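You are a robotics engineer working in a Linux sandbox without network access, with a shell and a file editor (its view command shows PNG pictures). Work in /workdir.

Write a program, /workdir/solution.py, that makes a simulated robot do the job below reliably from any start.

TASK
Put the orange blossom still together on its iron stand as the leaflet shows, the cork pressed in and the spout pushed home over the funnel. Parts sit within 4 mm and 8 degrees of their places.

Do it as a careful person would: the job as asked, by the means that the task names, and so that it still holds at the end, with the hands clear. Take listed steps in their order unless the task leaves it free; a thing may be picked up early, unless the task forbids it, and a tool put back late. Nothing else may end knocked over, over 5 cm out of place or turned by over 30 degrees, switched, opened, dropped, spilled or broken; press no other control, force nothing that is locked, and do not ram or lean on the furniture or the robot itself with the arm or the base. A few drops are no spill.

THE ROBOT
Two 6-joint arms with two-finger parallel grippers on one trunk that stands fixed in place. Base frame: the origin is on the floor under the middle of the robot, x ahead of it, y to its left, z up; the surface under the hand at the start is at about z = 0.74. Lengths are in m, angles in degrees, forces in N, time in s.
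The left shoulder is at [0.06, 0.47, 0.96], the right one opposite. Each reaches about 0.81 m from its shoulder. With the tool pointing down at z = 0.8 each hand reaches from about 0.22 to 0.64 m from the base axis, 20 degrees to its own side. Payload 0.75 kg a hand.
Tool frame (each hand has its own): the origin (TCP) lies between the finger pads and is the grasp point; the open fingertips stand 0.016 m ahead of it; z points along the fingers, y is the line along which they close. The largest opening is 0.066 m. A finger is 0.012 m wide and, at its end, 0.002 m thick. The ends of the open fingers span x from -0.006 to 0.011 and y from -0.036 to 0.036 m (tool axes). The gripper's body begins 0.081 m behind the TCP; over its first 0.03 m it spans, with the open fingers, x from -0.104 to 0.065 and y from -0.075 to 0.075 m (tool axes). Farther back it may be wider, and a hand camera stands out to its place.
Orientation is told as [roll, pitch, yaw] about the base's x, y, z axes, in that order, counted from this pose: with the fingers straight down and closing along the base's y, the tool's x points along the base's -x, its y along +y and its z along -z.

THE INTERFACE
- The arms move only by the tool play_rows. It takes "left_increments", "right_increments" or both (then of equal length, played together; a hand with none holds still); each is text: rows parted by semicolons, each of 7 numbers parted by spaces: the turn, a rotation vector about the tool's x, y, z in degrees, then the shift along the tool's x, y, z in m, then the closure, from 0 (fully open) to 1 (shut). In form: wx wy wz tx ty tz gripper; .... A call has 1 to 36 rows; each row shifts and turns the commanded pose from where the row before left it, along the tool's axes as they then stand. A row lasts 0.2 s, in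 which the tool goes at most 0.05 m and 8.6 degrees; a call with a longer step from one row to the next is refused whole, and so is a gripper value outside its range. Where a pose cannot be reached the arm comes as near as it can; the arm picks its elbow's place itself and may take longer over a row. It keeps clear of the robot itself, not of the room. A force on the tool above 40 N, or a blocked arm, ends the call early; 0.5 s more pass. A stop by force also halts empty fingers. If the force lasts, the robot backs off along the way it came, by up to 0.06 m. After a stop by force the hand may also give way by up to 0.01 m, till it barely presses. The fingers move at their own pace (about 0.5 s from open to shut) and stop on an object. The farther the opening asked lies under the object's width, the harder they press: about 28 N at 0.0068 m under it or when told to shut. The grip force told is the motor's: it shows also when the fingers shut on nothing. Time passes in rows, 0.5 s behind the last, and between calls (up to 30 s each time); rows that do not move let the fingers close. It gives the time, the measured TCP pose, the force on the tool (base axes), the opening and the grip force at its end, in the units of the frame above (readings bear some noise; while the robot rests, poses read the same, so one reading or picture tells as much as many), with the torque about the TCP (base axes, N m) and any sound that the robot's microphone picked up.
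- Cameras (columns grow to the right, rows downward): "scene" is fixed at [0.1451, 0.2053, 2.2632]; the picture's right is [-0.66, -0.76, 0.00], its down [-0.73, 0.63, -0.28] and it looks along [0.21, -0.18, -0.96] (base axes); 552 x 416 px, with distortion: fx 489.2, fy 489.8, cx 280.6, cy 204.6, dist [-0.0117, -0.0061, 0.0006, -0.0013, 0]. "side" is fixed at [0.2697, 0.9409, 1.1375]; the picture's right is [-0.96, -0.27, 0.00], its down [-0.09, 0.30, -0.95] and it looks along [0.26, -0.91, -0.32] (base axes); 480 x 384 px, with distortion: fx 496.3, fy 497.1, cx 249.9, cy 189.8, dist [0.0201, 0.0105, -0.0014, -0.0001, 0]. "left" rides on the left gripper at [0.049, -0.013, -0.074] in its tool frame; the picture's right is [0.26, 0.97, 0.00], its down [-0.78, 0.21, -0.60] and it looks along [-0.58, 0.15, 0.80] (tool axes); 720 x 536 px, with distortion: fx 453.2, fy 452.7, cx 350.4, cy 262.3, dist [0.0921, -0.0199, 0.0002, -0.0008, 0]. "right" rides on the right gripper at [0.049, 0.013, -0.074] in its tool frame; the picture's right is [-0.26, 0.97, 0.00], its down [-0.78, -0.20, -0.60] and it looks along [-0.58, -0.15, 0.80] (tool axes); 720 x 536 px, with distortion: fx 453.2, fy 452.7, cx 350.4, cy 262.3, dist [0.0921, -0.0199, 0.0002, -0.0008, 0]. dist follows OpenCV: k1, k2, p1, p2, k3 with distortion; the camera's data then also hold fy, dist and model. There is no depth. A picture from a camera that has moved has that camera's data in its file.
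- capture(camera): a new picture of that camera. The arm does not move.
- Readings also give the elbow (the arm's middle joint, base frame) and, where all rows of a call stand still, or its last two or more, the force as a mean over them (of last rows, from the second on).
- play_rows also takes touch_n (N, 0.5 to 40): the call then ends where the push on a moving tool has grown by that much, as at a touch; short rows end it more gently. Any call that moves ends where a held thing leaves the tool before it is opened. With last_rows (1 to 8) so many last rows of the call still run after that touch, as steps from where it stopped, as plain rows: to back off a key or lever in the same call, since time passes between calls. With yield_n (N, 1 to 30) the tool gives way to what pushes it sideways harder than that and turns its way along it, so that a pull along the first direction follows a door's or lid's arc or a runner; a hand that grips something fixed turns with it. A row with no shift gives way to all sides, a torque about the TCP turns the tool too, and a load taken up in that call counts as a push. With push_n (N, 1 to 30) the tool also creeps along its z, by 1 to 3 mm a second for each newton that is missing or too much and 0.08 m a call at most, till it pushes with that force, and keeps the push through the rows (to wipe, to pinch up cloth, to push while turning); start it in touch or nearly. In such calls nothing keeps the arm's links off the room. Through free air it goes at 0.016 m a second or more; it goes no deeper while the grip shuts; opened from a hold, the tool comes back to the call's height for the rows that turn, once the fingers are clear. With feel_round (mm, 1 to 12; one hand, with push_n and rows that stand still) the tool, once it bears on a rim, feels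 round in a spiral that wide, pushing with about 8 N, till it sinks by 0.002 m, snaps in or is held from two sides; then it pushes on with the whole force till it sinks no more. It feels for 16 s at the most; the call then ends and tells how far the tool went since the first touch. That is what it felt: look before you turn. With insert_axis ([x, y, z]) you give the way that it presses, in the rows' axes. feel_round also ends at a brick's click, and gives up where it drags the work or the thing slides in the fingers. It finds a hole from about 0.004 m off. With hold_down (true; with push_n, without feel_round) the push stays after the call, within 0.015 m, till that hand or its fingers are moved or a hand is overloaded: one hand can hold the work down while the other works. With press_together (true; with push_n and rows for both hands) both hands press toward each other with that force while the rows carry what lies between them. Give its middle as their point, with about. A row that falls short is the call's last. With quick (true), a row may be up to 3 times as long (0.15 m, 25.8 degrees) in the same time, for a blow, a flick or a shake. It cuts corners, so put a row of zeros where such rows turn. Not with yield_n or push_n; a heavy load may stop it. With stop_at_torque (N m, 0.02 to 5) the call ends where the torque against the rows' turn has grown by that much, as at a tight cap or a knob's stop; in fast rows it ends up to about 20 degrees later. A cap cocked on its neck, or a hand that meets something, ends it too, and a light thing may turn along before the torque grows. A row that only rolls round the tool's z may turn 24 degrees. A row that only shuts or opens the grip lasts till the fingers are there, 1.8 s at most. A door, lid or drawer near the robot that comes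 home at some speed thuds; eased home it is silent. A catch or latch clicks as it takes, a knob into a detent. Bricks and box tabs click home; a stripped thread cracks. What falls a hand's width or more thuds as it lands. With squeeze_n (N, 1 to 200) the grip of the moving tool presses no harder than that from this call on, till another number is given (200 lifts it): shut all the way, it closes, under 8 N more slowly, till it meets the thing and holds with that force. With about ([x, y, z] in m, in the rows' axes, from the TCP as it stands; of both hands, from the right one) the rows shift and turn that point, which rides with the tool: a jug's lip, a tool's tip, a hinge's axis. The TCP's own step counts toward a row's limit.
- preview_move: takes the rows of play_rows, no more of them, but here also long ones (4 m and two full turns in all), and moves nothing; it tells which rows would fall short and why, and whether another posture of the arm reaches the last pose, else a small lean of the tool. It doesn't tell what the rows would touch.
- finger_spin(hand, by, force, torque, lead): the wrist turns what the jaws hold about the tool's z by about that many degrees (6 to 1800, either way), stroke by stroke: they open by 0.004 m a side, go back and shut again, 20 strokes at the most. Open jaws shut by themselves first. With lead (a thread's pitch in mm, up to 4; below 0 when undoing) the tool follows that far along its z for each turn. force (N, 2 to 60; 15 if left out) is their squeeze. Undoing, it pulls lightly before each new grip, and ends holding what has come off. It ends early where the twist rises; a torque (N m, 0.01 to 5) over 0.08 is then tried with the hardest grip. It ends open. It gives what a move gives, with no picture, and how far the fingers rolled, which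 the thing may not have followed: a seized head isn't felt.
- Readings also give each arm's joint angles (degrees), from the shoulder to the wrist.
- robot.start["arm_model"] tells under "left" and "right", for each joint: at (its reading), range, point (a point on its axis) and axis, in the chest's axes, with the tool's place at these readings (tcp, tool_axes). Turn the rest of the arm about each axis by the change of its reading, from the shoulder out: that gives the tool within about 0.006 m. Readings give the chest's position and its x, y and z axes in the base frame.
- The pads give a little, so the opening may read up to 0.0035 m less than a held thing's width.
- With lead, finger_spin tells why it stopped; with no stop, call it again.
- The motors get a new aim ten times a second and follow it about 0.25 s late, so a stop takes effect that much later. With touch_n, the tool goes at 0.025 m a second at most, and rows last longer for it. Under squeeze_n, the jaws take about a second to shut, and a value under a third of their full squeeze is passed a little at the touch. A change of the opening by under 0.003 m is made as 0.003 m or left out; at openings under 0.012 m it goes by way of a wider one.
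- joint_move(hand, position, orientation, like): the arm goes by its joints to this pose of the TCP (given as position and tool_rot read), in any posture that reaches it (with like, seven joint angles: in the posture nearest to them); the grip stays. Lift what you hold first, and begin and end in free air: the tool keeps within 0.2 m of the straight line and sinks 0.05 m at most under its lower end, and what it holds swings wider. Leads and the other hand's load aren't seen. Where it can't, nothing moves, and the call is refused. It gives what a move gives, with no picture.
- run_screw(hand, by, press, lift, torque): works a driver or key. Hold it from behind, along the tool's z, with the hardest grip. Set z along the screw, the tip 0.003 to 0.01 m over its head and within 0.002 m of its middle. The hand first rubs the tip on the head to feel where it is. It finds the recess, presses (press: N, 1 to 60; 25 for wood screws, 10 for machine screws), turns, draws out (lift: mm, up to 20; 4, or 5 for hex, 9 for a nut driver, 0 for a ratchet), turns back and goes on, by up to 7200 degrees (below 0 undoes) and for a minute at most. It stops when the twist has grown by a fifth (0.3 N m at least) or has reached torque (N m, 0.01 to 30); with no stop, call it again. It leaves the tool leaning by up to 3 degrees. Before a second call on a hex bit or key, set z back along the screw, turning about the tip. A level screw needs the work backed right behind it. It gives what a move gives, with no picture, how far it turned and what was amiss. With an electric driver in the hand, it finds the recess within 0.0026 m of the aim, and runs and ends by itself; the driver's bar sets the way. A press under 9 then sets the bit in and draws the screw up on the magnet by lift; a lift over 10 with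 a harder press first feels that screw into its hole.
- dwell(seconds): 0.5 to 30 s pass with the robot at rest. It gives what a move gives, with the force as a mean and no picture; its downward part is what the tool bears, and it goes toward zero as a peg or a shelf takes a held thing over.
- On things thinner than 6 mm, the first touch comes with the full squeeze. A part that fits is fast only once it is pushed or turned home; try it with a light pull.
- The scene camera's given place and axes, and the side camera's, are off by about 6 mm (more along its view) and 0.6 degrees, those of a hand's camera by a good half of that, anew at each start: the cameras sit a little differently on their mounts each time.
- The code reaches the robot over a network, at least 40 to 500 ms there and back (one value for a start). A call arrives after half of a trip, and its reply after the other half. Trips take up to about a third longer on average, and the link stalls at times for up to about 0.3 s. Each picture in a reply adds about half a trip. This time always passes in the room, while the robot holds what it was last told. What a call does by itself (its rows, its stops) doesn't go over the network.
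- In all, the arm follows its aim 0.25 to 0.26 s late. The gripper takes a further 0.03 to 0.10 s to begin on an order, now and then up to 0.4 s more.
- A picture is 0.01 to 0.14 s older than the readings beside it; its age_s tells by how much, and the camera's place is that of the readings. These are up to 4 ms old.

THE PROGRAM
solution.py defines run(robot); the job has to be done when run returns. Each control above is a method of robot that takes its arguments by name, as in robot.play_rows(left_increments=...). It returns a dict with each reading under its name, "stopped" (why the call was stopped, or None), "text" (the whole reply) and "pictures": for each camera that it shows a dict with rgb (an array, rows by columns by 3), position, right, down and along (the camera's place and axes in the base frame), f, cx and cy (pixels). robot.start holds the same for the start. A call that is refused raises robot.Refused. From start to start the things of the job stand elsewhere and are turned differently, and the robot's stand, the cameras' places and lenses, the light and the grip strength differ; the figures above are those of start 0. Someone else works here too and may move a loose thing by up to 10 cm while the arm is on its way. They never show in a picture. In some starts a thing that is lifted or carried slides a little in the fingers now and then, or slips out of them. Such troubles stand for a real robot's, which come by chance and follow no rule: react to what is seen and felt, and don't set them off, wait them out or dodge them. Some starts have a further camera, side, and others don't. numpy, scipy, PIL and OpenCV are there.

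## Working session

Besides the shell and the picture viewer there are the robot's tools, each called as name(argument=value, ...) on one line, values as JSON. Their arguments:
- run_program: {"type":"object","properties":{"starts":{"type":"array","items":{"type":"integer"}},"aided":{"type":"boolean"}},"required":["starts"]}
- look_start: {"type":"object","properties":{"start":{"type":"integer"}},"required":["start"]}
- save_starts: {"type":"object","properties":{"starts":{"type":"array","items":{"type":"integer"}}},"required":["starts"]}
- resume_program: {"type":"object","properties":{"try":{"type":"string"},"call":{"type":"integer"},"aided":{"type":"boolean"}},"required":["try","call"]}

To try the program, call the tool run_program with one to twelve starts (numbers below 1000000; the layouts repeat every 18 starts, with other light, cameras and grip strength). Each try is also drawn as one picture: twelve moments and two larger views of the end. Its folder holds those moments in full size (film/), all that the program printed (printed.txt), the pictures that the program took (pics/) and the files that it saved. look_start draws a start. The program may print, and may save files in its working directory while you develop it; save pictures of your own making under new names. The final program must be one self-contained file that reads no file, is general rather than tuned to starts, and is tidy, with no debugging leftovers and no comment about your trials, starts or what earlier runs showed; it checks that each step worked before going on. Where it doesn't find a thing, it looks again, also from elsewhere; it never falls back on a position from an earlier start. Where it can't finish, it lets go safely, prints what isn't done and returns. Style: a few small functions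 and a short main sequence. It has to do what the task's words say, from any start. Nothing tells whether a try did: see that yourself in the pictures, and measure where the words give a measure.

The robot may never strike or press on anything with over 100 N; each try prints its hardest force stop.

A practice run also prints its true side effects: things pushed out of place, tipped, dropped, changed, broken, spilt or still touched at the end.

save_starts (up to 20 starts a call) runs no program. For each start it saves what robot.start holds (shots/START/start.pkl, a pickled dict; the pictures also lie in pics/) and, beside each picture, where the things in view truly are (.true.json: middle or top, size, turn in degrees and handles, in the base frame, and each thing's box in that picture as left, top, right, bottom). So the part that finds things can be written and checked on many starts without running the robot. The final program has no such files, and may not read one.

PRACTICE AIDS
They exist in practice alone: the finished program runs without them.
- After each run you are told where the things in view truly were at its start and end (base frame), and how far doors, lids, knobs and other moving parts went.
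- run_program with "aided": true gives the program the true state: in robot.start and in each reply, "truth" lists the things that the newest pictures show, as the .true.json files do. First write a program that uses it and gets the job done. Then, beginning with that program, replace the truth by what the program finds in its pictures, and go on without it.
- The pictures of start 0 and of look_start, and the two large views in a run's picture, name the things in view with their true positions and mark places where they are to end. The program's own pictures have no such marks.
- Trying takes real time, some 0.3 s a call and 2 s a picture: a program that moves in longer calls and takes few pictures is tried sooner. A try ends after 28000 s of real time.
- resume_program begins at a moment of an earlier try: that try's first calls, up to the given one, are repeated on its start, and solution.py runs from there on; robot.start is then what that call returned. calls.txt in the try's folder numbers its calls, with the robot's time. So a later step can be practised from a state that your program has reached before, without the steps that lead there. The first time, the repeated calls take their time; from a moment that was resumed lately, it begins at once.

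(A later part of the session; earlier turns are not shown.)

```bash
cd /workdir && cat src/e_view.py src/f_arm.py src/g_bench.py
```

```text
# ---------------------------------------------------------------- fitting shapes to pictures

def tones(rgb):
    """Redness, warmth and darkness of colours."""
    r, g, b = np.moveaxis(rgb, -1, 0)
    y = (r + g) / 2
    return np.stack([(r - g) / (r + g + 20), (y - b) / (y + b + 20), -np.log((r + g + b) / 3 + 12) / 2], -1)


def sample(image, pixels):
    pixels = np.float32(pixels)
    return cv2.remap(image, pixels[..., 0], pixels[..., 1], cv2.INTER_LINEAR, borderMode=cv2.BORDER_REPLICATE)


class View:
    """A picture without distortion, and the lens that took it."""

    def __init__(self, picture, lens):
        self.lens, self.blurred = lens, {}
        K = np.array([[picture["f"], 0, picture["cx"]], [0, picture.get("fy", picture["f"]), picture["cy"]], [0, 0, 1]])
        distortion, self.size = np.array(picture.get("dist", np.zeros(5)), float), picture["rgb"].shape[1::-1]
        self.K = cv2.getOptimalNewCameraMatrix(K, distortion, self.size, 0)[0]
        maps = cv2.initUndistortRectifyMap(K, distortion, None, self.K, self.size, cv2.CV_32FC1)
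        rgb = cv2.remap(np.float32(picture["rgb"]), *maps, cv2.INTER_CUBIC, borderMode=cv2.BORDER_REPLICATE)
        self.rgb = np.maximum(cv2.GaussianBlur(rgb, (0, 0), 0.6), 0)

    @property
    def eye(self):
        return self.lens.at[:3, 3]

    def tones(self, blur):
        if blur not in self.blurred:
            self.blurred[blur] = cv2.GaussianBlur(tones(self.rgb), (0, 0), blur)
        return self.blurred[blur]

    def project(self, points):
        p = apply(inv(self.lens.at), points) @ self.K.T
        return p[..., :2] / np.maximum(p[..., 2:], 1e-3)

    def rays(self, pixels):
        return unit(np.c_[pixels, np.ones(len(pixels))] @ np.linalg.inv(self.K).T) @ self.lens.at[:3, :3].T

    def inside(self, pixels, margin=8):
        return ((pixels > margin) & (pixels + 1 + margin < self.size)).all(-1)

    def cast(self, things, pixels):
        """Distance and material of the nearest of the things at each pixel."""
        eye, rays = self.eye, self.rays(pixels)
        far, stuff = np.array([thing.cast(eye, rays) for thing in things]).swapaxes(0, 1)
        return far.min(0), np.where(np.isfinite(far.min(0)), stuff[far.argmin(0), np.arange(len(pixels))], BACKGROUND).astype(int)


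class Edges:
    """Points on the edges of a thing that a view should show, with the step of tones due at each."""

    def __init__(self, view, thing, others=(), apart=4):
        self.view, self.thing = view, thing
        eye = apply(inv(thing.at), view.eye)
        self.local = thing.shape.edges(eye, max(1, round(1000 * apart * norm(thing.shape.middle - eye) / view.K[0, 0])))
        whole = len(self.local)
        self.local = self.local[view.inside(view.project(self.points()))]
        proud = self.points() + 0.0003 * self.turned(6)
        everything = [thing, *(other for other in others if other is not thing)]
        self.local = self.local[view.cast(everything, view.project(proud))[0] > np.linalg.norm(proud - view.eye, axis=1) - 0.0005]
        pixels, normals = self.pixels()
        before, after = view.cast(everything, np.vstack([pixels - normals, pixels + normals]))[1].reshape(2, -1)
        usable = (np.maximum(before, after) != BACKGROUND) & (np.maximum(before, after) != UNKNOWN)
        self.local, self.due = self.local[usable], (LOOKS[after] - LOOKS[before])[usable]
        self.weights = np.minimum(np.linalg.norm(self.due, axis=1) + 0.15, 0.6)
        self.length, self.share = apart * len(self.local), len(self.local) / max(whole, 1)

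    def turned(self, column):
        return self.local[:, column:column + 3] @ self.thing.at[:3, :3].T

    def points(self):
        return apply(self.thing.at, self.local[:, :3])

    def pixels(self):
        """Where the points fall in the picture, and the edges' normals there."""
        points = self.points()
        pixels = self.view.project(points)
        along = unit(self.view.project(points + 1e-4 * self.turned(3)) - pixels)
        return pixels, np.c_[along[:, 1], -along[:, 0]]

    def merit(self, step):
        """How well steps of tones (points x trials x 3) match those that are due, from 0 to 1."""
        size = np.linalg.norm(self.due, axis=1)[:, None]
        matched = np.clip(np.einsum("nkc,nc->nk", step, unit(self.due)) / (0.6 * size + 1e-6), 0, 1)
        contrast, known = (step * step).sum(2), np.minimum(size / 0.18, 1)
        return known * matched + (1 - known) * 0.8 * contrast / (contrast + 0.05 ** 2)

    def search(self, reach):
        """For each point, the steps of colour within reach pixels across its edge: where, and how fitting."""
        pixels, normals = self.pixels()
        steps = np.arange(-reach - 2, reach + 3)
        lines = pixels[:, None] + steps[:, None] * normals[:, None]
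        along = np.c_[-normals[:, 1], normals[:, 0]][:, None]
        rgb = sum(sample(self.view.rgb, lines + d * along) for d in (-1.5, 0, 1.5)) / 3
        slope = np.linalg.norm(rgb[:, 2:] - rgb[:, :-2], axis=2)
        a, b, c = slope[:, :-2], slope[:, 1:-1], slope[:, 2:]
        offset = steps[2:-2] + np.clip((a - c) / (2 * (a - 2 * b + c) - 1e-6), -.5, .5)
        tone = tones(rgb)
        merit = self.merit(tone[:, 4:] - tone[:, :-4]) * (b >= a) * (b > c) * b / (b + 3)
        return pixels[:, None] + offset[..., None] * normals[:, None], merit

    def pulls(self, places, merit, width):
        """Each point's distance (pixels) to the steps found near it, and the trust in that."""
        pixels, normals = self.pixels()
        gaps = np.einsum("nkc,nc->nk", places - pixels[:, None], normals)
        weights = merit ** 2 * np.exp(-0.5 * (gaps / width) ** 2)
        total = weights.sum(1)
        return (weights * gaps).sum(1) / (total + 1e-9), total / (total + 0.1)

    def shifts(self, reach, count):
        """The best few shifts (pixels) that lay the points on fitting steps of colour, and their scores."""
        pixels, normals = self.pixels()
        blur = max(1, round(reach / 16))
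        line = np.arange(-reach, reach + 1e-6, 1.5 * blur)
        trials = np.c_[*grid(line, line)]
        before, after = (sample(self.view.tones(blur), pixels[:, None] + trials + d * blur * normals[:, None]) for d in (-1.5, 1.5))
        score = np.float32(self.weights @ self.merit(after - before) / self.weights.sum())
        peaks = np.flatnonzero(score >= cv2.dilate(score.reshape(len(line), -1), np.ones((5, 5), np.uint8)).ravel())
        return [(score[i], trials[i]) for i in peaks[np.argsort(-score[peaks])[:count]]]

    def slopes(self):
        """How each state of the filter moves each point across its edge, in pixels."""
        lens, points = self.view.lens, self.points()
        x, y, z = apply(inv(lens.at), points).T
        n = self.pixels()[1] * np.diag(self.view.K)[:2]
        push = (np.c_[n, -(n[:, 0] * x + n[:, 1] * y) / z] / z[:, None]) @ lens.at[:3, :3].T
        return (np.c_[push, np.cross(self.turned(0), push)] @ self.thing.slopes()
                - np.c_[push, np.cross(points - lens.at[:3, 3], push)] @ lens.slopes())

    def vagueness(self):
        """By how many pixels the points may lie off."""
        J = self.slopes()
        return float(np.sqrt(np.percentile(((J @ self.thing.doubt.P) * J).sum(1), 90)))

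    def agreement(self):
        """The share of the edges that the picture bears out."""
        return float(self.weights @ self.pulls(*self.search(3), 1.2)[1] / self.weights.sum()) if self.length else 0.0


def refine(view, thing, others, widest, shift=None):
    """Corrects all poses till the thing's edges lie on those in the picture; gives their agreement."""
    doubt = thing.doubt
    moved, P = np.zeros(len(doubt.P)), doubt.P

    def pull(edges, gaps, weights):
        J = edges.slopes()
        A = (J.T * weights) @ J
        after = np.linalg.solve(np.eye(len(moved)) + doubt.P @ A, doubt.P)
        step = after @ (J.T @ (weights * gaps) + A @ moved) - moved
        doubt.correct(step)
        moved[:] += step
        return (after + after.T) / 2

    for width in [w for w in (11, 7, 4.5, 3, 1.8, 1.1) if w <= max(widest, 1.8)]:
        edges = Edges(view, thing, others, max(4, 1.5 * width))
        if shift is not None:
            pull(edges, edges.pixels()[1] @ shift, np.full(len(edges.local), 0.02))
            edges, shift = Edges(view, thing, others, max(4, 1.5 * width)), None
        if len(edges.local) < 4:
            return 0.0
        steps = edges.search(int(2 * width + 1))
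        for _ in range(3):
            gaps, trust = edges.pulls(*steps, width)
            P = pull(edges, gaps, trust / (width + 0.7) ** 2)
    surprise = moved @ np.linalg.solve(doubt.P + 1e-12 * np.eye(len(moved)), moved)
    doubt.P = P
    return edges.agreement() - 0.004 * max(0, surprise - 25)


def track(view, thing, others):
    """Fits a thing that should be about where it is thought to be; gives the agreement of the best fit."""
    edges, doubt = Edges(view, thing, others, 7), thing.doubt
    if not edges.length:
        return 0.0
    vague = edges.vagueness()
    trials = [(min(2.5 * vague, 11), None)]
    if vague > 4:
        trials += [(7, shift) for _, shift in edges.shifts(min(2.5 * vague, 70), 2)]
    before, fits = doubt.save(), []
    for widest, shift in trials:
        doubt.restore(before)
        fits.append((refine(view, thing, others, widest, shift), doubt.save()))
    score, after = max(fits, key=lambda fit: fit[0])
    doubt.restore(after if score > FAIR else before)
    return score


# ---------------------------------------------------------------- the arms

WIDEST = 0.066
PLAY = np.array([0.14, 1.1, 0.5, 0.13, 0.22, 0.18])   # degrees that friction holds each joint off its command
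WOBBLE = spread(1.5, 0.4)                             # what the joints' offsets leave unexplained
SLIP = spread((2.5, 0.7, 2.5), (3, 4, 3))             # how far a part may shift between the pads


def read_pose(reply, name):
    R = Rotation.from_euler("xyz", reply[name + "_tool_rot"], degrees=True).as_matrix()
    return pose(reply[name + "_position"], R @ np.diag([-1.0, 1, -1]))


class Arm:
    """An arm with its hand and camera. It is steered in true joint angles, with friction and sag made up for."""

    def __init__(self, doubt, name, side, reply):
        self.name, self.side, self.joints = name, side, Joints(doubt, side)
        self.tool = Thing(doubt, self.joints, unsure=WOBBLE)
        self.lens = Thing(doubt, self.tool, camera_mount(side), spread(3, 0.3))
        self.fingers = [Thing(doubt, self.tool, shape=Shape(finger(way))) for way in (1, -1)]
        self.pad = Thing(doubt, self.tool, PAD)
        self.aim, self.sag, self.bare_sag, self.slack = read_pose(reply, name), np.zeros(6), np.zeros(6), np.zeros(6)
        self.opening, self.held = WIDEST, None
        self.joints.read = joints_for(side, self.aim)
        self.read(reply)

    def read(self, reply):
        before = self.joints.at
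        self.joints.read, self.gap = joints_for(self.side, read_pose(reply, self.name)), reply[self.name + "_finger_gap"]
        step = change(before, self.joints.at)
        kept = np.exp(-norm(step[:3]) / 0.4 - norm(step[3:]) / 2)
        self.tool.local = nudged(UPRIGHT, kept * change(UPRIGHT, self.tool.local))
        self.tool.loosen(WOBBLE * np.sqrt(1 - kept ** 2), kept)
        for jaw, way in zip(self.fingers, (1, -1)):
            jaw.put(self.tool, pose((0, way * self.gap / 2, 0)), spread((0, 0.2, 0), 0))

    def hold(self, part, grip):
        self.pad.put(self.tool, PAD, SLIP)
        part.put(self.pad, inv(grip @ PAD), 0)
        self.held, self.bare_sag = part, self.sag

    @property
    def grip(self):
        """The tool's pose in the frame of the part that it holds."""
        return inv(self.pad.local @ self.held.local)

    def solve(self, tools):
        """The joint angles that put the tool at these poses."""
        return joints_for(self.side, inv(self.joints.parent.at) @ tools @ inv(self.tool.local))

    def leeway(self, angles):
        """By how many degrees the joints keep within their limits."""
        return np.minimum(angles - LOWEST, HIGHEST - angles).min(-1)

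    def balls(self, angles, gap, load=None):
        """The balls that fill hand and forearm, then points of a load: their places, radii and the room wanted."""
        poses = self.joints.parent.at @ links(self.side, angles)
        hand = hand_balls(self.side, gap)
        if load is not None:
            hand = np.vstack([hand, np.c_[load, np.zeros(len(load)), np.full(len(load), 0.012)]])
        places = np.concatenate([apply(poses[..., 6, :, :] @ self.tool.local, hand[:, :3]),
                                 apply(poses[..., 2, :, :], FOREARM_BALLS[:, :3])], -2)
        return places, *np.vstack([hand, FOREARM_BALLS])[:, 3:].T

    def bulk(self):
        """The arm as it stands, without its fingers: rows of x, y, z and radius."""
        places, radii, _ = self.balls(self.joints.angles, self.gap)
        return np.c_[places, radii][FINGER_BALLS:]

    def knuckles(self):
        """The fingers' roots, which hide part of the hand's own view."""
        y = self.gap / 2 + np.arange(0.018, 0.05, 0.007)
        return np.array([(*apply(self.tool.at, (0.017, y, -0.049)), 0.012) for y in (*y, *-y)])

    def lag(self):
        return joints_for(self.side, self.aim) - self.joints.read

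    def learn(self, moved):
        """Takes the sag from how far the joints trail their command after a move."""
        lag = self.lag()
        self.sag = self.sag + np.minimum(abs(moved), 1) * (lag - self.sag - PLAY * self.slack)
        self.sag = np.clip(np.clip(self.sag, lag - PLAY, lag + PLAY), -5, 5)

    def commands(self, path):
        """The poses to command for a path of joint angles."""
        commands, self.slack = [], np.clip((self.lag() - self.sag) / PLAY, -1, 1)
        for before, angles in zip([self.joints.angles, *path], path):
            self.slack = np.clip(self.slack + (angles - before) / 0.15, -1, 1)
            commands.append(angles - self.joints.local + self.sag + PLAY * self.slack)
        return links(self.side, np.array(commands))[:, 6]

    def rows(self, commands):
        rows = []
        for command in commands:
            step = change(UPRIGHT, inv(self.aim) @ command)
            self.aim = command
            rows.append(" ".join(f"{v:.6f}" for v in (*np.degrees(step[3:]), *step[:3], 1 - self.opening / WIDEST)))
        return rows

    def line(self, tool, pace=0.01):
        """Joint angles along the straight way to a pose, at most pace metres apart."""
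        step = change(self.tool.at, tool)
        count = int(max(norm(step[:3]), norm(step[3:]) * 0.2) / pace) + 1
        return self.solve(between(self.tool.at, tool, np.arange(1, count + 1) / count))


def in_short_steps(starts, paths):
    """Paths of poses of equal length, with more poses put in wherever a step of one is too long for a row."""
    longer = [[] for _ in paths]
    for poses in zip(*paths):
        steps = [change(a, b) for a, b in zip(starts, poses)]
        count = int(max(max(norm(s[:3]) / 0.045, np.degrees(norm(s[3:])) / 8) for s in steps)) + 1
        for path, a, b in zip(longer, starts, poses):
            path.extend(between(a, b, np.arange(1, count + 1) / count))
        starts = poses
    return longer


# ---------------------------------------------------------------- the robot at its table

FAIR = 0.4                                          # the least agreement of edges that counts as a sighting
FAR = 0.70                                          # the leaflet and the wall stand beyond this x
LEVERS = np.radians([0.6, 0.6, 0.45, 0.3, 0.3, 0.3])   # about how far a degree of each joint carries the hand


class Room:
    """What an arm has to keep clear of: the table, the parts on it and perhaps the other arm."""

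    def __init__(self, bench, skip=(), arm=None):
        skins = [part.skin() for part in bench.parts.values() if part not in skip]
        self.tree = cKDTree(np.vstack(skins))
        self.floor = TABLE + (0 if bench.surveyed else 0.12)
        self.arm = np.c_[*arm.balls(arm.joints.angles, arm.gap)[:2]][np.r_[:FINGER_BALLS:4, FINGER_BALLS:FINGER_BALLS + 19]] if arm else None

    def around(self, places, radii):
        """The free distance round each ball."""
        free = np.minimum(self.tree.query(places, distance_upper_bound=0.1)[0], places[..., 2] - self.floor)
        if self.arm is not None:
            gaps = cdist(places.reshape(-1, 3), self.arm[:, :3]) - self.arm[:, 3]
            free = np.minimum(free, gaps.min(1).reshape(free.shape))
        return free - radii


class Bench:
    """The robot, and all that it knows of its arms and the things before it."""

    def __init__(self, robot):
        self.robot, self.doubt, self.surveyed = robot, Doubt(), False
        self.arms = [Arm(self.doubt, name, side, robot.start) for name, side in (("left", 1), ("right", -1))]
        self.parts = {name: Part(self.doubt, name) for name in KINDS}

    def other(self, arm):
        return self.arms[arm is self.arms[0]]

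    def play(self, paths, **options):
        """Runs the arms along paths of joint angles, one row for each."""
        commands = in_short_steps([arm.aim for arm in paths], [arm.commands(path) for arm, path in paths.items()])
        for first in range(0, len(commands[0]), 36):
            rows = {arm.name + "_increments": "; ".join(arm.rows(c[first:first + 36])) for arm, c in zip(paths, commands)}
            reply = self.robot.play_rows(**rows, **options)
            for arm in self.arms:
                arm.read(reply)
            cut_short = reply["stopped"] or next((key for key in reply if "out of reach" in key), None)
            if cut_short:
                for arm in paths:
                    arm.aim = read_pose(reply, arm.name)
                raise Trouble(f"the arm stopped ({cut_short})")

    def follow(self, arm, path):
        """A move through free air, which also teaches how far the joints sag."""
        before = arm.joints.read
        self.play({arm: path})
        arm.learn(arm.joints.read - before)

    def move(self, arm, tool, within=0.001, pace=0.01, tries=5):
        """Goes straight to a pose and makes up for what is missing."""
        for _ in range(tries):
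            path = arm.line(tool, pace)
            if arm.leeway(path).min() < -3:
                raise Trouble("a pose is out of reach")
            self.follow(arm, path)
            off = change(arm.tool.at, tool)
            if max(norm(off[:3]), 0.1 * norm(off[3:])) < within:
                return

    def grip(self, arm, opening, **options):
        arm.opening = min(opening, WIDEST)
        self.play({arm: [arm.joints.angles] * 4}, **options)

    def travel(self, arm, tool):
        """Goes to a pose by the shortest way that keeps well clear of everything."""
        start, end = arm.joints.angles, arm.solve(tool)
        room = Room(self, [arm.held], self.other(arm))
        load = None if arm.held is None else apply(inv(arm.grip), thinned(arm.held.shape.skin, 0.02))
        gap = max(arm.gap, arm.opening)
        places, radii, _ = arm.balls(np.array([start, end]), gap, load)
        least, far = min(0.012, room.around(places, radii).min() - 0.003), max(FAR, (places[..., 0] + radii).max())
        best = (np.inf, None)
        for corners in sorted(detours(arm, start, end), key=length):
            if length(corners) >= best[0]:
                break
            places = arm.balls(strung(corners, 0.015), gap, load)[0]
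            free = room.around(places, radii).min(1)
            beyond = np.maximum((places[..., 0] + radii).max(1) - far, 0)
            cost = length(corners) + 4 * np.maximum(0.04 - free, 0).sum() + 4 * beyond.sum()
            if free.min() > least and cost < best[0]:
                best = (cost, corners)
        if best[1] is None:
            raise Trouble(f"the {arm.name} arm has no free way")
        self.follow(arm, strung(best[1], 0.035 if arm.held is None else 0.025, pause=2))

    def park(self, arm):
        home = pose((0.32, 0.47 * arm.side, 1.1)) @ pointing(0, 10)
        if norm(change(arm.tool.at, home)[:3]) > 0.04:
            self.travel(arm, home)

    def viewpoint(self, arm, point, reach, steepness, shun=()):
        """A tool pose from which the camera sees a point from about that far and steeply, and not from shunned bearings."""
        bearing, slope, far, spin = grid(range(-135, 136, 15), range(10, 81, 10), reach * np.array([.8, 1, 1.25, 1.6, 2]), range(-90, 91, 30))
        sight = arm.lens.local @ frame((0, -0.2, 1))
        sight = frame(sight[:3, 2], p=sight[:3, 3])
        eyes = pose(point) @ pointing(bearing, 90 - slope, spin) @ mm(0, 0, -1000 * far)
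        angles = arm.solve(eyes @ inv(sight))
        cost = abs(slope - steepness) / 25 + 2.5 * abs(np.log(far / reach)) + abs(spin) / 120
        cost += abs((angles - arm.joints.angles) * LEVERS).max(1) / 2 + np.maximum(15 - arm.leeway(angles), 0) / 15
        cost += sum(np.maximum(60 - abs(wrap(bearing - b)), 0) / 25 for b in shun)
        chosen = [i for i in np.argsort(cost) if arm.leeway(angles[i]) > 2][:400]
        room = Room(self, [], self.other(arm))
        places, radii, _ = arm.balls(angles[chosen], WIDEST)
        free = (room.around(places, radii).min(1) > 0.035) & ((places[..., 0] + radii).max(1) < FAR)
        lines = point + unit(eyes[chosen, :3, 3] - point)[:, None] * np.linspace(0.11, 0.8 * reach, 8)[:, None]
        cost = cost[chosen] + np.maximum(0.04 - room.around(lines, 0).min(1), 0) / 0.015
        if not free.any():
            raise Trouble(f"the {arm.name} camera has no free view")
        best = np.array(chosen)[free][cost[free].argmin()]
        return eyes[best] @ inv(sight), bearing[best]

    def watch(self, arm, point, reach=0.24, steepness=30, shun=()):
        """Takes the camera to look at a point; gives the bearing along which it looks."""
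        tool, bearing = self.viewpoint(arm, point, reach, steepness, shun)
        arm.opening = WIDEST
        self.travel(arm, tool)
        return bearing

    def scenery(self, arm):
        """All that may show in the arm's camera."""
        parts = [part for part in self.parts.values() if not part.lost]
        return [*parts, *self.arms[0].fingers, *self.arms[1].fingers, Balls(np.vstack([self.other(arm).bulk(), arm.knuckles()]))]

    def look(self, arm):
        """Takes a picture, fits the known things in it, the plainest first, and looks for lost ones; gives those that it saw."""
        view = View(self.robot.capture(camera=arm.name)["pictures"][arm.name], arm.lens)
        scenery = self.scenery(arm)
        for thing in (*self.parts.values(), self.arms[0].pad, self.arms[1].pad):
            thing.loosen(spread(0.1, 0.05))
        shown = {thing: Edges(view, thing, scenery, 7) for thing in scenery[:-1] if thing not in arm.fingers}
        scores = {thing: track(view, thing, scenery) for thing in sorted(shown, key=lambda t: -shown[t].weights.sum())
                  if shown[thing].length > (70 if shown[thing].share > 0.12 else 250)}
        for thing, score in scores.items():
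            if thing.parent is None and score < FAIR and shown[thing].share > 0.5:
                thing.lost = True
        lost = [part for part in self.parts.values() if part.lost]
        if lost:
            Search(view, self.scenery(arm)).find(lost)
        self.hook(arm, view, scores, shown, lost)
        return [part for part in self.parts.values() if not part.lost and (part in lost or scores.get(part, 0) > FAIR)]

    def hook(self, *a): pass

    def calibrate(self, arm):
        """Finds how the camera sits on the hand, from the open fingers in its picture."""
        view = View(self.robot.capture(camera=arm.name)["pictures"][arm.name], arm.lens)
        jaws = Thing(self.doubt, arm.tool, shape=Shape(*(Prism(*(apply(jaw.local, end) for end in jaw.shape.prisms[0][:2]), HAND)
                                                         for jaw in arm.fingers)))
        return track(view, jaws, [])


def detours(arm, start, end):
    """Ways between two postures, as lists of corners: straight, or raised and drawn in on the way."""
    tools = links(arm.side, np.array([start, end]))[:, 6]
    inward = unit((shoulder(arm.side) - tools[:, :3, 3]) * (1, 1, 0))
    yield [start, end]
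    for lift, pull in zip(*grid((0.04, 0.08, 0.13, 0.19, 0.26), (0, 0.07, 0.15))):
        first, second = np.clip(joints_for(arm.side, shifted(tools, lift * UP + pull * inward)), LOWEST, HIGHEST)
        yield from ([start, first, end], [start, second, end], [start, first, second, end])


def length(corners):
    return abs(np.diff(corners, axis=0) * LEVERS).max(1).sum()


def strung(corners, pace, pause=0):
    """Postures along the corners, pace metres apart, pausing at each."""
    legs = [np.linspace(a, b, 2 + int(length([a, b]) / pace))[1:] for a, b in zip(corners, corners[1:])]
    return np.vstack([np.vstack([leg, *[leg[-1]] * pause]) for leg in legs])
```

```bash
cd /workdir && cat src/h_find.py src/i_plan.py src/j_hands.py
```

```text
# ---------------------------------------------------------------- finding things on the table

CELL = 0.004
CELLS = np.stack(np.meshgrid(np.arange(0.2, 0.9, CELL), np.arange(-0.76, 0.76, CELL), TABLE, indexing="ij"), -1)[:, :, 0]
SURE = 0.58   # the least agreement of edges on which a thing counts as found


class Search:
    """Looks in one view for parts whose place isn't known: first by their colour, then by their edges."""

    def __init__(self, view, scenery):
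        self.view, self.scenery = view, scenery
        width, height = np.array(view.size) // 4
        rows, columns = grid(range(height), range(width))
        hidden = np.isfinite(view.cast(scenery, 4.0 * np.c_[columns, rows] + 1.5)[0]).reshape(height, width)
        self.bare = 1 - cv2.resize(cv2.dilate(np.float32(hidden), None), view.size)
        tone, bare = self.from_above(0)
        bluish = tone[(bare > 0.5) & (tone[..., 0] < 0) & (tone[..., 1] < -0.01)]
        self.table = np.median(bluish, 0) if len(bluish) else np.zeros(3)

    def from_above(self, height):
        """The tones on a level plane, and where it shows."""
        pixels = self.view.project(CELLS + height * UP)
        return sample(self.view.tones(1), pixels), sample(self.bare, pixels) * self.view.inside(pixels, 0)

    def likeness(self, tone, stuff):
        weights = np.array([1.3, 1, 0.4])
        off = np.linalg.norm((tone - self.table - FILLS[stuff]) * weights, axis=-1)
        width = 0.3 * np.linalg.norm(FILLS[stuff] * weights, axis=-1) + 0.04 + 0.04 * (stuff == BACKGROUND)
        return np.exp(-0.5 * (off / width) ** 2)

    def clues(self, shape, rest):
        """Where a patch of the shape's colour and size lies on the table: the best few places for its middle."""
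        middle = apply(rest, shape.middle)
        radii = np.linalg.norm((apply(rest, shape.skin) - middle)[:, :2], axis=1) / CELL
        outer = np.percentile(radii, 90)
        line = np.arange(-int(1.2 * outer + 5), int(1.2 * outer + 5) + 1)
        r = np.hypot(*np.meshgrid(line, line))
        inside, border = (r > radii.min() - 0.5) & (r < outer), (r > 1.2 * outer + 1) & (r < line[-1])
        tone, bare = self.from_above(middle[2])
        stuff = (shape.prisms or shape.lathes)[0].stuff
        filled = cv2.filter2D(self.likeness(tone, stuff) * bare, -1, inside / inside.sum())
        clear = cv2.filter2D(self.likeness(tone, BACKGROUND) * bare + 0.6 * (1 - bare), -1, border / border.sum())
        score = np.float32(filled * clear)
        peaks = np.flatnonzero((score > 0.08) & (score >= cv2.dilate(score, np.ones((len(line) // 2,) * 2, np.uint8))))
        return CELLS.reshape(-1, 3)[peaks[np.argsort(-score.ravel()[peaks])[:3]]] + middle[2] * UP

    def lay(self, part, lying, pixel):
        """Puts the part on the table, lying so, with its middle at that pixel."""
        middle, eye, ray = apply(lying, part.shape.middle), self.view.eye, self.view.rays(pixel[None])[0]
        unsure = spread((30, 30, 0.3), (0.2, 0.2, 20)) if part.shape.radius > 0.058 else spread((30, 30, 1.5), (2, 2, 20))
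        part.put(None, shifted(lying, eye + ray * (TABLE + middle[2] - eye[2]) / ray[2] - middle), unsure)

    def guesses(self, part, rest, place):
        """The best few ways to lay the part near a place: (score, lying, pixel)."""
        steps = 1 if part.name not in OBLONG and abs(rest[2, 2]) > 0.99 else 24
        pixel, found = self.view.project(place), []
        reach = (0.3 * part.shape.radius + 0.006) * self.view.K[0, 0] / norm(place - self.view.eye)
        for lying in turn(2, np.arange(steps) * 360 / steps) @ rest:
            self.lay(part, lying, pixel)
            edges = Edges(self.view, part, self.scenery, 4 + 60 * part.shape.radius)
            if edges.share > 0.25:
                found += [(score, lying, pixel + shift) for score, shift in edges.shifts(reach, 1 if steps > 1 else 2)]
        return sorted((guess for guess in found if guess[0] > 0.3), key=lambda guess: -guess[0])[:3]

    def swivel(self, part):
        """Turns a round part about its axis to where its fittings show."""
        def support(local):
            part.local = local
            edges = Edges(self.view, part, self.scenery, 3)
            return edges.weights @ (edges.pulls(*edges.search(4), 1.8)[1] - 0.5)
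        part.local = max(part.local @ turn(2, np.arange(0, 360, 5)), key=support)
        part.loosen(spread(0, (0, 0, 5)))
        return refine(self.view, part, self.scenery, 4.5)

    def covering(self, part):
        """How much of the part shows, how well that has its colour, and how well its surroundings have the table's."""
        corners = self.view.project(part.skin())
        low, high = corners.min(0), corners.max(0)
        step = max((high - low).max() / 40, 1)
        pixels = np.stack(np.meshgrid(*(np.arange(a - 6 * step, b + 6 * step, step) for a, b in zip(low, high))), -1)
        far, stuff = (x.reshape(pixels.shape[:2]) for x in self.view.cast([part], pixels.reshape(-1, 2)))
        hidden = self.view.cast(self.scenery, pixels.reshape(-1, 2))[0].reshape(far.shape)
        shown = self.view.inside(pixels) & (np.isinf(hidden) | (far < hidden))
        within = np.isfinite(far)
        around = cv2.dilate(np.uint8(within), None, iterations=5) > cv2.dilate(np.uint8(within), None)
        alike = self.likeness(sample(self.view.tones(1), pixels), stuff)
        return (shown[within].mean(), *((alike * (zone & shown)).sum() / ((zone & shown).sum() + 1) for zone in (within, around)))

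    def fit(self, part, lying, pixel):
        """Fits the part from this start; gives how sure it is that the part lies there."""
        self.lay(part, lying, pixel)
        score = refine(self.view, part, self.scenery, 7)
        if score < FAIR:
            return 0
        shown, coloured, bare = self.covering(part)
        enough = 0.55 if part.shape.radius > 0.058 else 0.85
        return score * min(1, shown / enough) ** 2 * min(1, coloured / 0.45) * min(1, bare / 0.6)

    def find(self, parts):
        """Places those of the parts that show, the surest and largest first."""
        doubt, tried = self.view.lens.doubt, []
        before = doubt.save()
        for part in parts:
            for rare, rest in enumerate(part.kind.rests):
                for _, lying, pixel in (guess for place in self.clues(part.shape, rest) for guess in self.guesses(part, rest, place)):
                    score = self.fit(part, lying, pixel) - 0.08 * rare
                    lying = turn(2, np.degrees(change(lying, part.at)[5])) @ lying
                    tried.append((score, part, lying, self.view.project(part.middle())))
                    doubt.restore(before)
        for score, part, lying, pixel in sorted(tried, key=lambda trial: -trial[0] - trial[1].shape.radius):
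            if part.lost and score > SURE:
                before = doubt.save()
                part.lost = self.fit(part, lying, pixel) < SURE or any(overlap(part, other) for other in self.scenery)
                if part.lost:
                    doubt.restore(before)
                    continue
                if part.name == "cooler":
                    self.swivel(part)
                self.scenery.append(part)


def overlap(part, other):
    """Whether two parts take up much the same room."""
    if not isinstance(other, Part) or norm(part.middle() - other.middle()) > part.shape.radius + other.shape.radius:
        return False
    small, large = sorted((part, other), key=lambda p: p.shape.radius)
    sides = ConvexHull(large.skin()).equations
    return ((small.skin() @ sides[:, :3].T + sides[:, 3]).max(1) < 0.002).mean() > 0.45


# ---------------------------------------------------------------- choosing grips

# One carry of a part: with which arm and grip, and to which pose on which support (None for the table).
Leg = namedtuple("Leg", "ease arm grip support local")
STANDOFF = mm(0, 0, -50)
TAKING, LEAVING = 0.028, 0.011   # how much wider than a part the fingers come and go
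EASY, DOABLE = 0.75, 0.2


def ease_of(arm, tools, gap, room):
    """How comfortably the arm holds each of the poses: 1 with all room it wants, 0 or less if it can't."""
    angles = arm.solve(tools)
    ease = np.minimum(arm.leeway(angles) / 16 + 0.15, 1)
    able = ease > 0.1
    if able.any():
        places, radii, wanted = arm.balls(angles[able], gap)
        ease[able] = np.minimum(ease[able], (room.around(places, radii) / wanted).min(1))
    return ease


class Planner:
    """Finds how a part gets to its seat: in one carry, or by way of a place on the table."""

    def __init__(self, bench, part):
        self.bench, self.part, self.grips = bench, part, part.kind.grips
        self.room = Room(bench, [part])
        self.turns = 1 if part.name in (*OBLONG, "cooler") else 36
        self.gaps = [min(part.kind.width / 1000 + more, WIDEST) for more in (TAKING, LEAVING)]
        own = cKDTree(part.shape.skin)
        self.clear = {}
        for arm in bench.arms:
            balls = hand_balls(arm.side, self.gaps[1])
            self.clear[arm] = ((own.query(apply(self.grips, balls[:, :3]))[0] - balls[:, 3]) / balls[:, 4]).min(1)
        self.taking = {arm: self.ease(arm, part.at, self.gaps[0], self.clear[arm] > DOABLE) for arm in bench.arms}

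    def ease(self, arm, at, gap, usable, entry=mm(0, 0, 20)):
        """For each usable grip, the ease of coming to the part at this pose and of bringing it from its entry."""
        ease = np.where(usable, np.minimum(self.clear[arm], 1), -1.0)
        way = unit(entry[:3, 3]) * (norm(entry[:3, 3]) + 0.02)
        for tools in (shifted(at, 0.0015 * UP) @ self.grips, at @ self.grips @ STANDOFF, shifted(at, way) @ self.grips):
            left = ease > 0.1
            ease[left] = np.minimum(ease[left], ease_of(arm, tools[left], gap, self.room))
        return ease

    def any_turn(self, ease):
        """Grips that differ only by a turn of a round part are as good as the best of them."""
        return np.tile(ease.reshape(self.turns, -1).max(0), self.turns)

    def leg(self, arm, taking, leaving, support, local):
        """The best carry by one arm, from the ease of each grip at both ends."""
        start = self.any_turn(taking)
        lean = 1 + ((support.at if support else UPRIGHT) @ local @ self.grips)[:, 2, 2]
        last = np.argmax(np.minimum(start, leaving) + 0.1 * (start + leaving) - 0.25 * lean)
        styles = len(taking) // self.turns
        first = last % styles + styles * np.argmax(taking[last % styles::styles])
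        return Leg(min(start[last], leaving[last]), arm, self.grips[first], support, local @ self.grips[last] @ inv(self.grips[first]))

    def to_table(self, at):
        legs = [self.leg(arm, taking, self.ease(arm, at, self.gaps[1], self.any_turn(taking) > DOABLE), None, at)
                for arm, taking in self.taking.items()]
        return max(legs, key=lambda leg: leg.ease)

    def places(self, keep_off=()):
        """Poses on free spots of the table, the nearest first."""
        part, reach = self.part, self.part.shape.radius
        spots = np.c_[*grid(np.arange(0.3, FAR - 0.04, 0.04), np.arange(-0.6, 0.6, 0.04))]
        taken = cKDTree(np.vstack([self.room.tree.data, *keep_off])[:, :2])
        free = taken.query(spots)[0] - reach
        inside = (spots @ self.bench.top[:, :2].T + self.bench.top[:, 2]).max(1) < -0.6 * reach
        cost = np.linalg.norm(spots - part.middle()[:2], axis=1) - 2 * np.minimum(free, 0.08)
        rests = part.kind.rests if part.name == "cork" else part.kind.rests[:1] if part.name != "spout" else []
        for i in [i for i in np.argsort(cost) if inside[i] and free[i] > 0.025]:
            for rest in rests:
                for yaw in range(0, 360, 30) if self.turns == 1 or abs(rest[2, 2]) < 0.99 else [0]:
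                    yield pose((*spots[i], TABLE)) @ turn(2, yaw) @ rest

    def seating(self):
        """For each arm, the ease of each grip at the part's seat."""
        kind = self.part.kind
        at = self.bench.parts[kind.support].at @ kind.seat
        entry = pose(at[:3, :3] @ kind.entry[:3, 3])
        return {arm: self.ease(arm, at, self.gaps[1], self.clear[arm] > DOABLE, entry) for arm in self.bench.arms}

    def plan(self):
        """The first carry of the easiest way to the seat."""
        support, seat, seating = self.bench.parts[self.part.kind.support], self.part.kind.seat, self.seating()
        best = max((self.leg(arm, self.taking[arm], seating[arm], support, seat) for arm in seating), key=lambda leg: leg.ease)
        limit = min(EASY, *(max(e.max() for e in ends.values()) for ends in (self.taking, seating))) - 0.3
        for at in itertools.islice(self.places(), 1500):
            if best.ease >= max(limit, DOABLE):
                break
            first = self.to_table(at)
            if first.ease - 0.3 > best.ease:
                second = max(self.leg(arm, self.ease(arm, at, self.gaps[0], self.any_turn(ease) > DOABLE), ease, support, seat).ease
                             for arm, ease in seating.items())
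                if min(first.ease, second) - 0.3 > best.ease and min(first.ease, second) > DOABLE:
                    best = first._replace(ease=min(first.ease, second) - 0.3)
        return best


# ---------------------------------------------------------------- finding, taking and placing

def survey(bench):
    """Looks over the table, strip by strip, till all parts of the still are found."""
    for x, arm in itertools.product((0.4, 0.6), bench.arms):
        if any(bench.parts[name].lost for name in ("stand", *ORDER)):
            bench.park(bench.other(arm))
            for y in (0.48, 0.24, 0.02):
                bench.watch(arm, np.array([x, y * arm.side, TABLE]), 0.45, 70)
                bench.look(arm)


def misfit(part, at):
    """How far a part is off a pose: its middle across and along the vertical, and its turn where that shows."""
    off = part.middle() - apply(at, part.shape.middle)
    axes = (0, 2) if part.name in (*OBLONG, "cooler") else (2,)
    return norm(off[:2]), off[2], max(angle(part.at[:3, i], at[:3, i]) for i in axes)


def inspect(bench, part):
    """Finds a part on the table afresh and from close by, till two findings agree."""
    for _ in range(4):
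        if part.lost:
            survey(bench)
        if not part.lost:
            before, arm = part.at, bench.arms[int(part.middle()[1] < 0)]
            along = [heading(way * before[:3, 0]) for way in (1, -1) if part.name == "cooler"]
            bench.park(bench.other(arm))
            bench.watch(arm, part.middle(), 0.2 + 1.3 * part.shape.radius, 55, along)
            part.lost = True
            bench.look(arm)
            across, _, turned = misfit(part, before)
            if not part.lost and across < 0.012 and turned < 12:
                return
    raise Trouble(f"the {part.name} can't be found")


def sight(bench, arm, part):
    """Makes sure that a part is still where it was, and finds its place more exactly."""
    before = part.at
    if part not in bench.look(arm) or misfit(part, before)[0] > 0.02:
        raise Trouble(f"the {part.name} isn't where it was")


def take(bench, arm, part, grip):
    """Closes the hand on a part."""
    bench.park(bench.other(arm))
    arm.opening = min(part.kind.width / 1000 + TAKING, WIDEST)
    bench.travel(arm, part.at @ grip @ STANDOFF)
    sight(bench, arm, part)
    bench.move(arm, part.at @ grip @ mm(0, 0, -22), 0.003)
    sight(bench, arm, part)
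    bench.move(arm, part.at @ grip, pace=0.006)
    bench.grip(arm, 0)
    arm.hold(part, grip)


def lift(bench, arm, way=0.03 * UP):
    """Lifts the part just taken, and checks that it came along."""
    part = arm.held
    bench.move(arm, shifted(arm.tool.at, way), 0.008, 0.006)
    arm.tool.loosen(WOBBLE)
    if part not in bench.look(arm):
        raise Trouble(f"the {part.name} didn't come along")


def let_go(bench, arm, support):
    """Gives the part's weight to its support, opens the fingers and draws back."""
    part = arm.held
    arm.sag = arm.bare_sag
    bench.play({arm: [arm.joints.angles] * 2})
    part.put(support, inv(support.at) @ part.at if support else part.at, spread(2, (2, 2, 2)))
    arm.held = None
    arm.tool.loosen(WOBBLE)
    bench.grip(arm, part.kind.width / 1000 + LEAVING)
    back_off(bench, arm)


def back_off(bench, arm):
    tool = arm.tool.at
    rise = UP - tool[2, 1] * tool[:3, 1]
    corners = np.array([tool, shifted(tool @ mm(0, 0, -6), 0.012 * rise), shifted(tool @ STANDOFF, 0.012 * rise)])
    bench.follow(arm, strung(arm.solve(corners), 0.008))


def bring(bench, arm, leg, entry):
    """Holds the part just off its entry, and lines it up under the other hand's camera."""
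    part, watcher, way = arm.held, bench.other(arm), unit(entry)

    def goal(off):
        at = leg.support.at @ leg.local
        return at @ pose(entry + off * way) @ arm.grip

    bench.travel(arm, goal(0.03))
    arm.pad.loosen(SLIP / 2)
    bearings = []
    for off in (0.012, 0.005):
        point = apply(leg.support.at @ leg.local, entry + off * way)
        bearings.append(bench.watch(watcher, point, 0.15 + 1.3 * part.shape.radius, 25, bearings))
        bench.look(watcher)
        bench.look(arm)
        bench.move(arm, goal(off), 0.0015)
    for _ in range(4):
        bench.look(watcher)
        bench.look(arm)
        if norm(change(part.at, goal(0.005) @ inv(arm.grip))[:3]) < 0.001:
            break
        bench.move(arm, goal(0.005), 0.0007)


def seat(bench, arm, leg):
    """Lowers the held part into its seat."""
    part = arm.held
    entry = leg.local[:3, :3].T @ part.kind.seat[:3, :3] @ part.kind.entry[:3, 3]
    bring(bench, arm, leg, entry)
    for off in np.arange(norm(entry) - 0.004, -0.004, -0.008):
        bench.move(arm, leg.support.at @ leg.local @ pose(max(off, 0) * unit(entry)) @ arm.grip, pace=0.003, tries=1)
    bench.move(arm, leg.support.at @ leg.local @ pose(-0.001 * unit(entry)) @ arm.grip, pace=0.003, tries=1)
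    bench.look(bench.other(arm))
    let_go(bench, arm, leg.support)
    bench.look(bench.other(arm))
    bench.look(arm)
    part.local = straightened(part)


def straightened(part):
    """The pose of a part on its support, without the turn about its axis if it is round."""
    return part.local if part.name in (*OBLONG, "cooler") else frame(part.local[:3, 2], p=part.local[:3, 3])


def set_down(bench, arm, at):
    """Puts the held part down on the table."""
    bench.travel(arm, shifted(at, 0.035 * UP) @ arm.grip)
    arm.pad.loosen(SLIP / 2)
    bench.look(arm)
    bench.move(arm, shifted(at, 0.008 * UP) @ arm.grip, 0.002)
    bench.move(arm, shifted(at, -0.003 * UP) @ arm.grip, pace=0.003, tries=1)
    let_go(bench, arm, None)
    bench.look(arm)


def carry(bench, part, leg):
    take(bench, leg.arm, part, leg.grip)
    lift(bench, leg.arm)
    if leg.support:
        seat(bench, leg.arm, leg)
    else:
        set_down(bench, leg.arm, leg.local)
```

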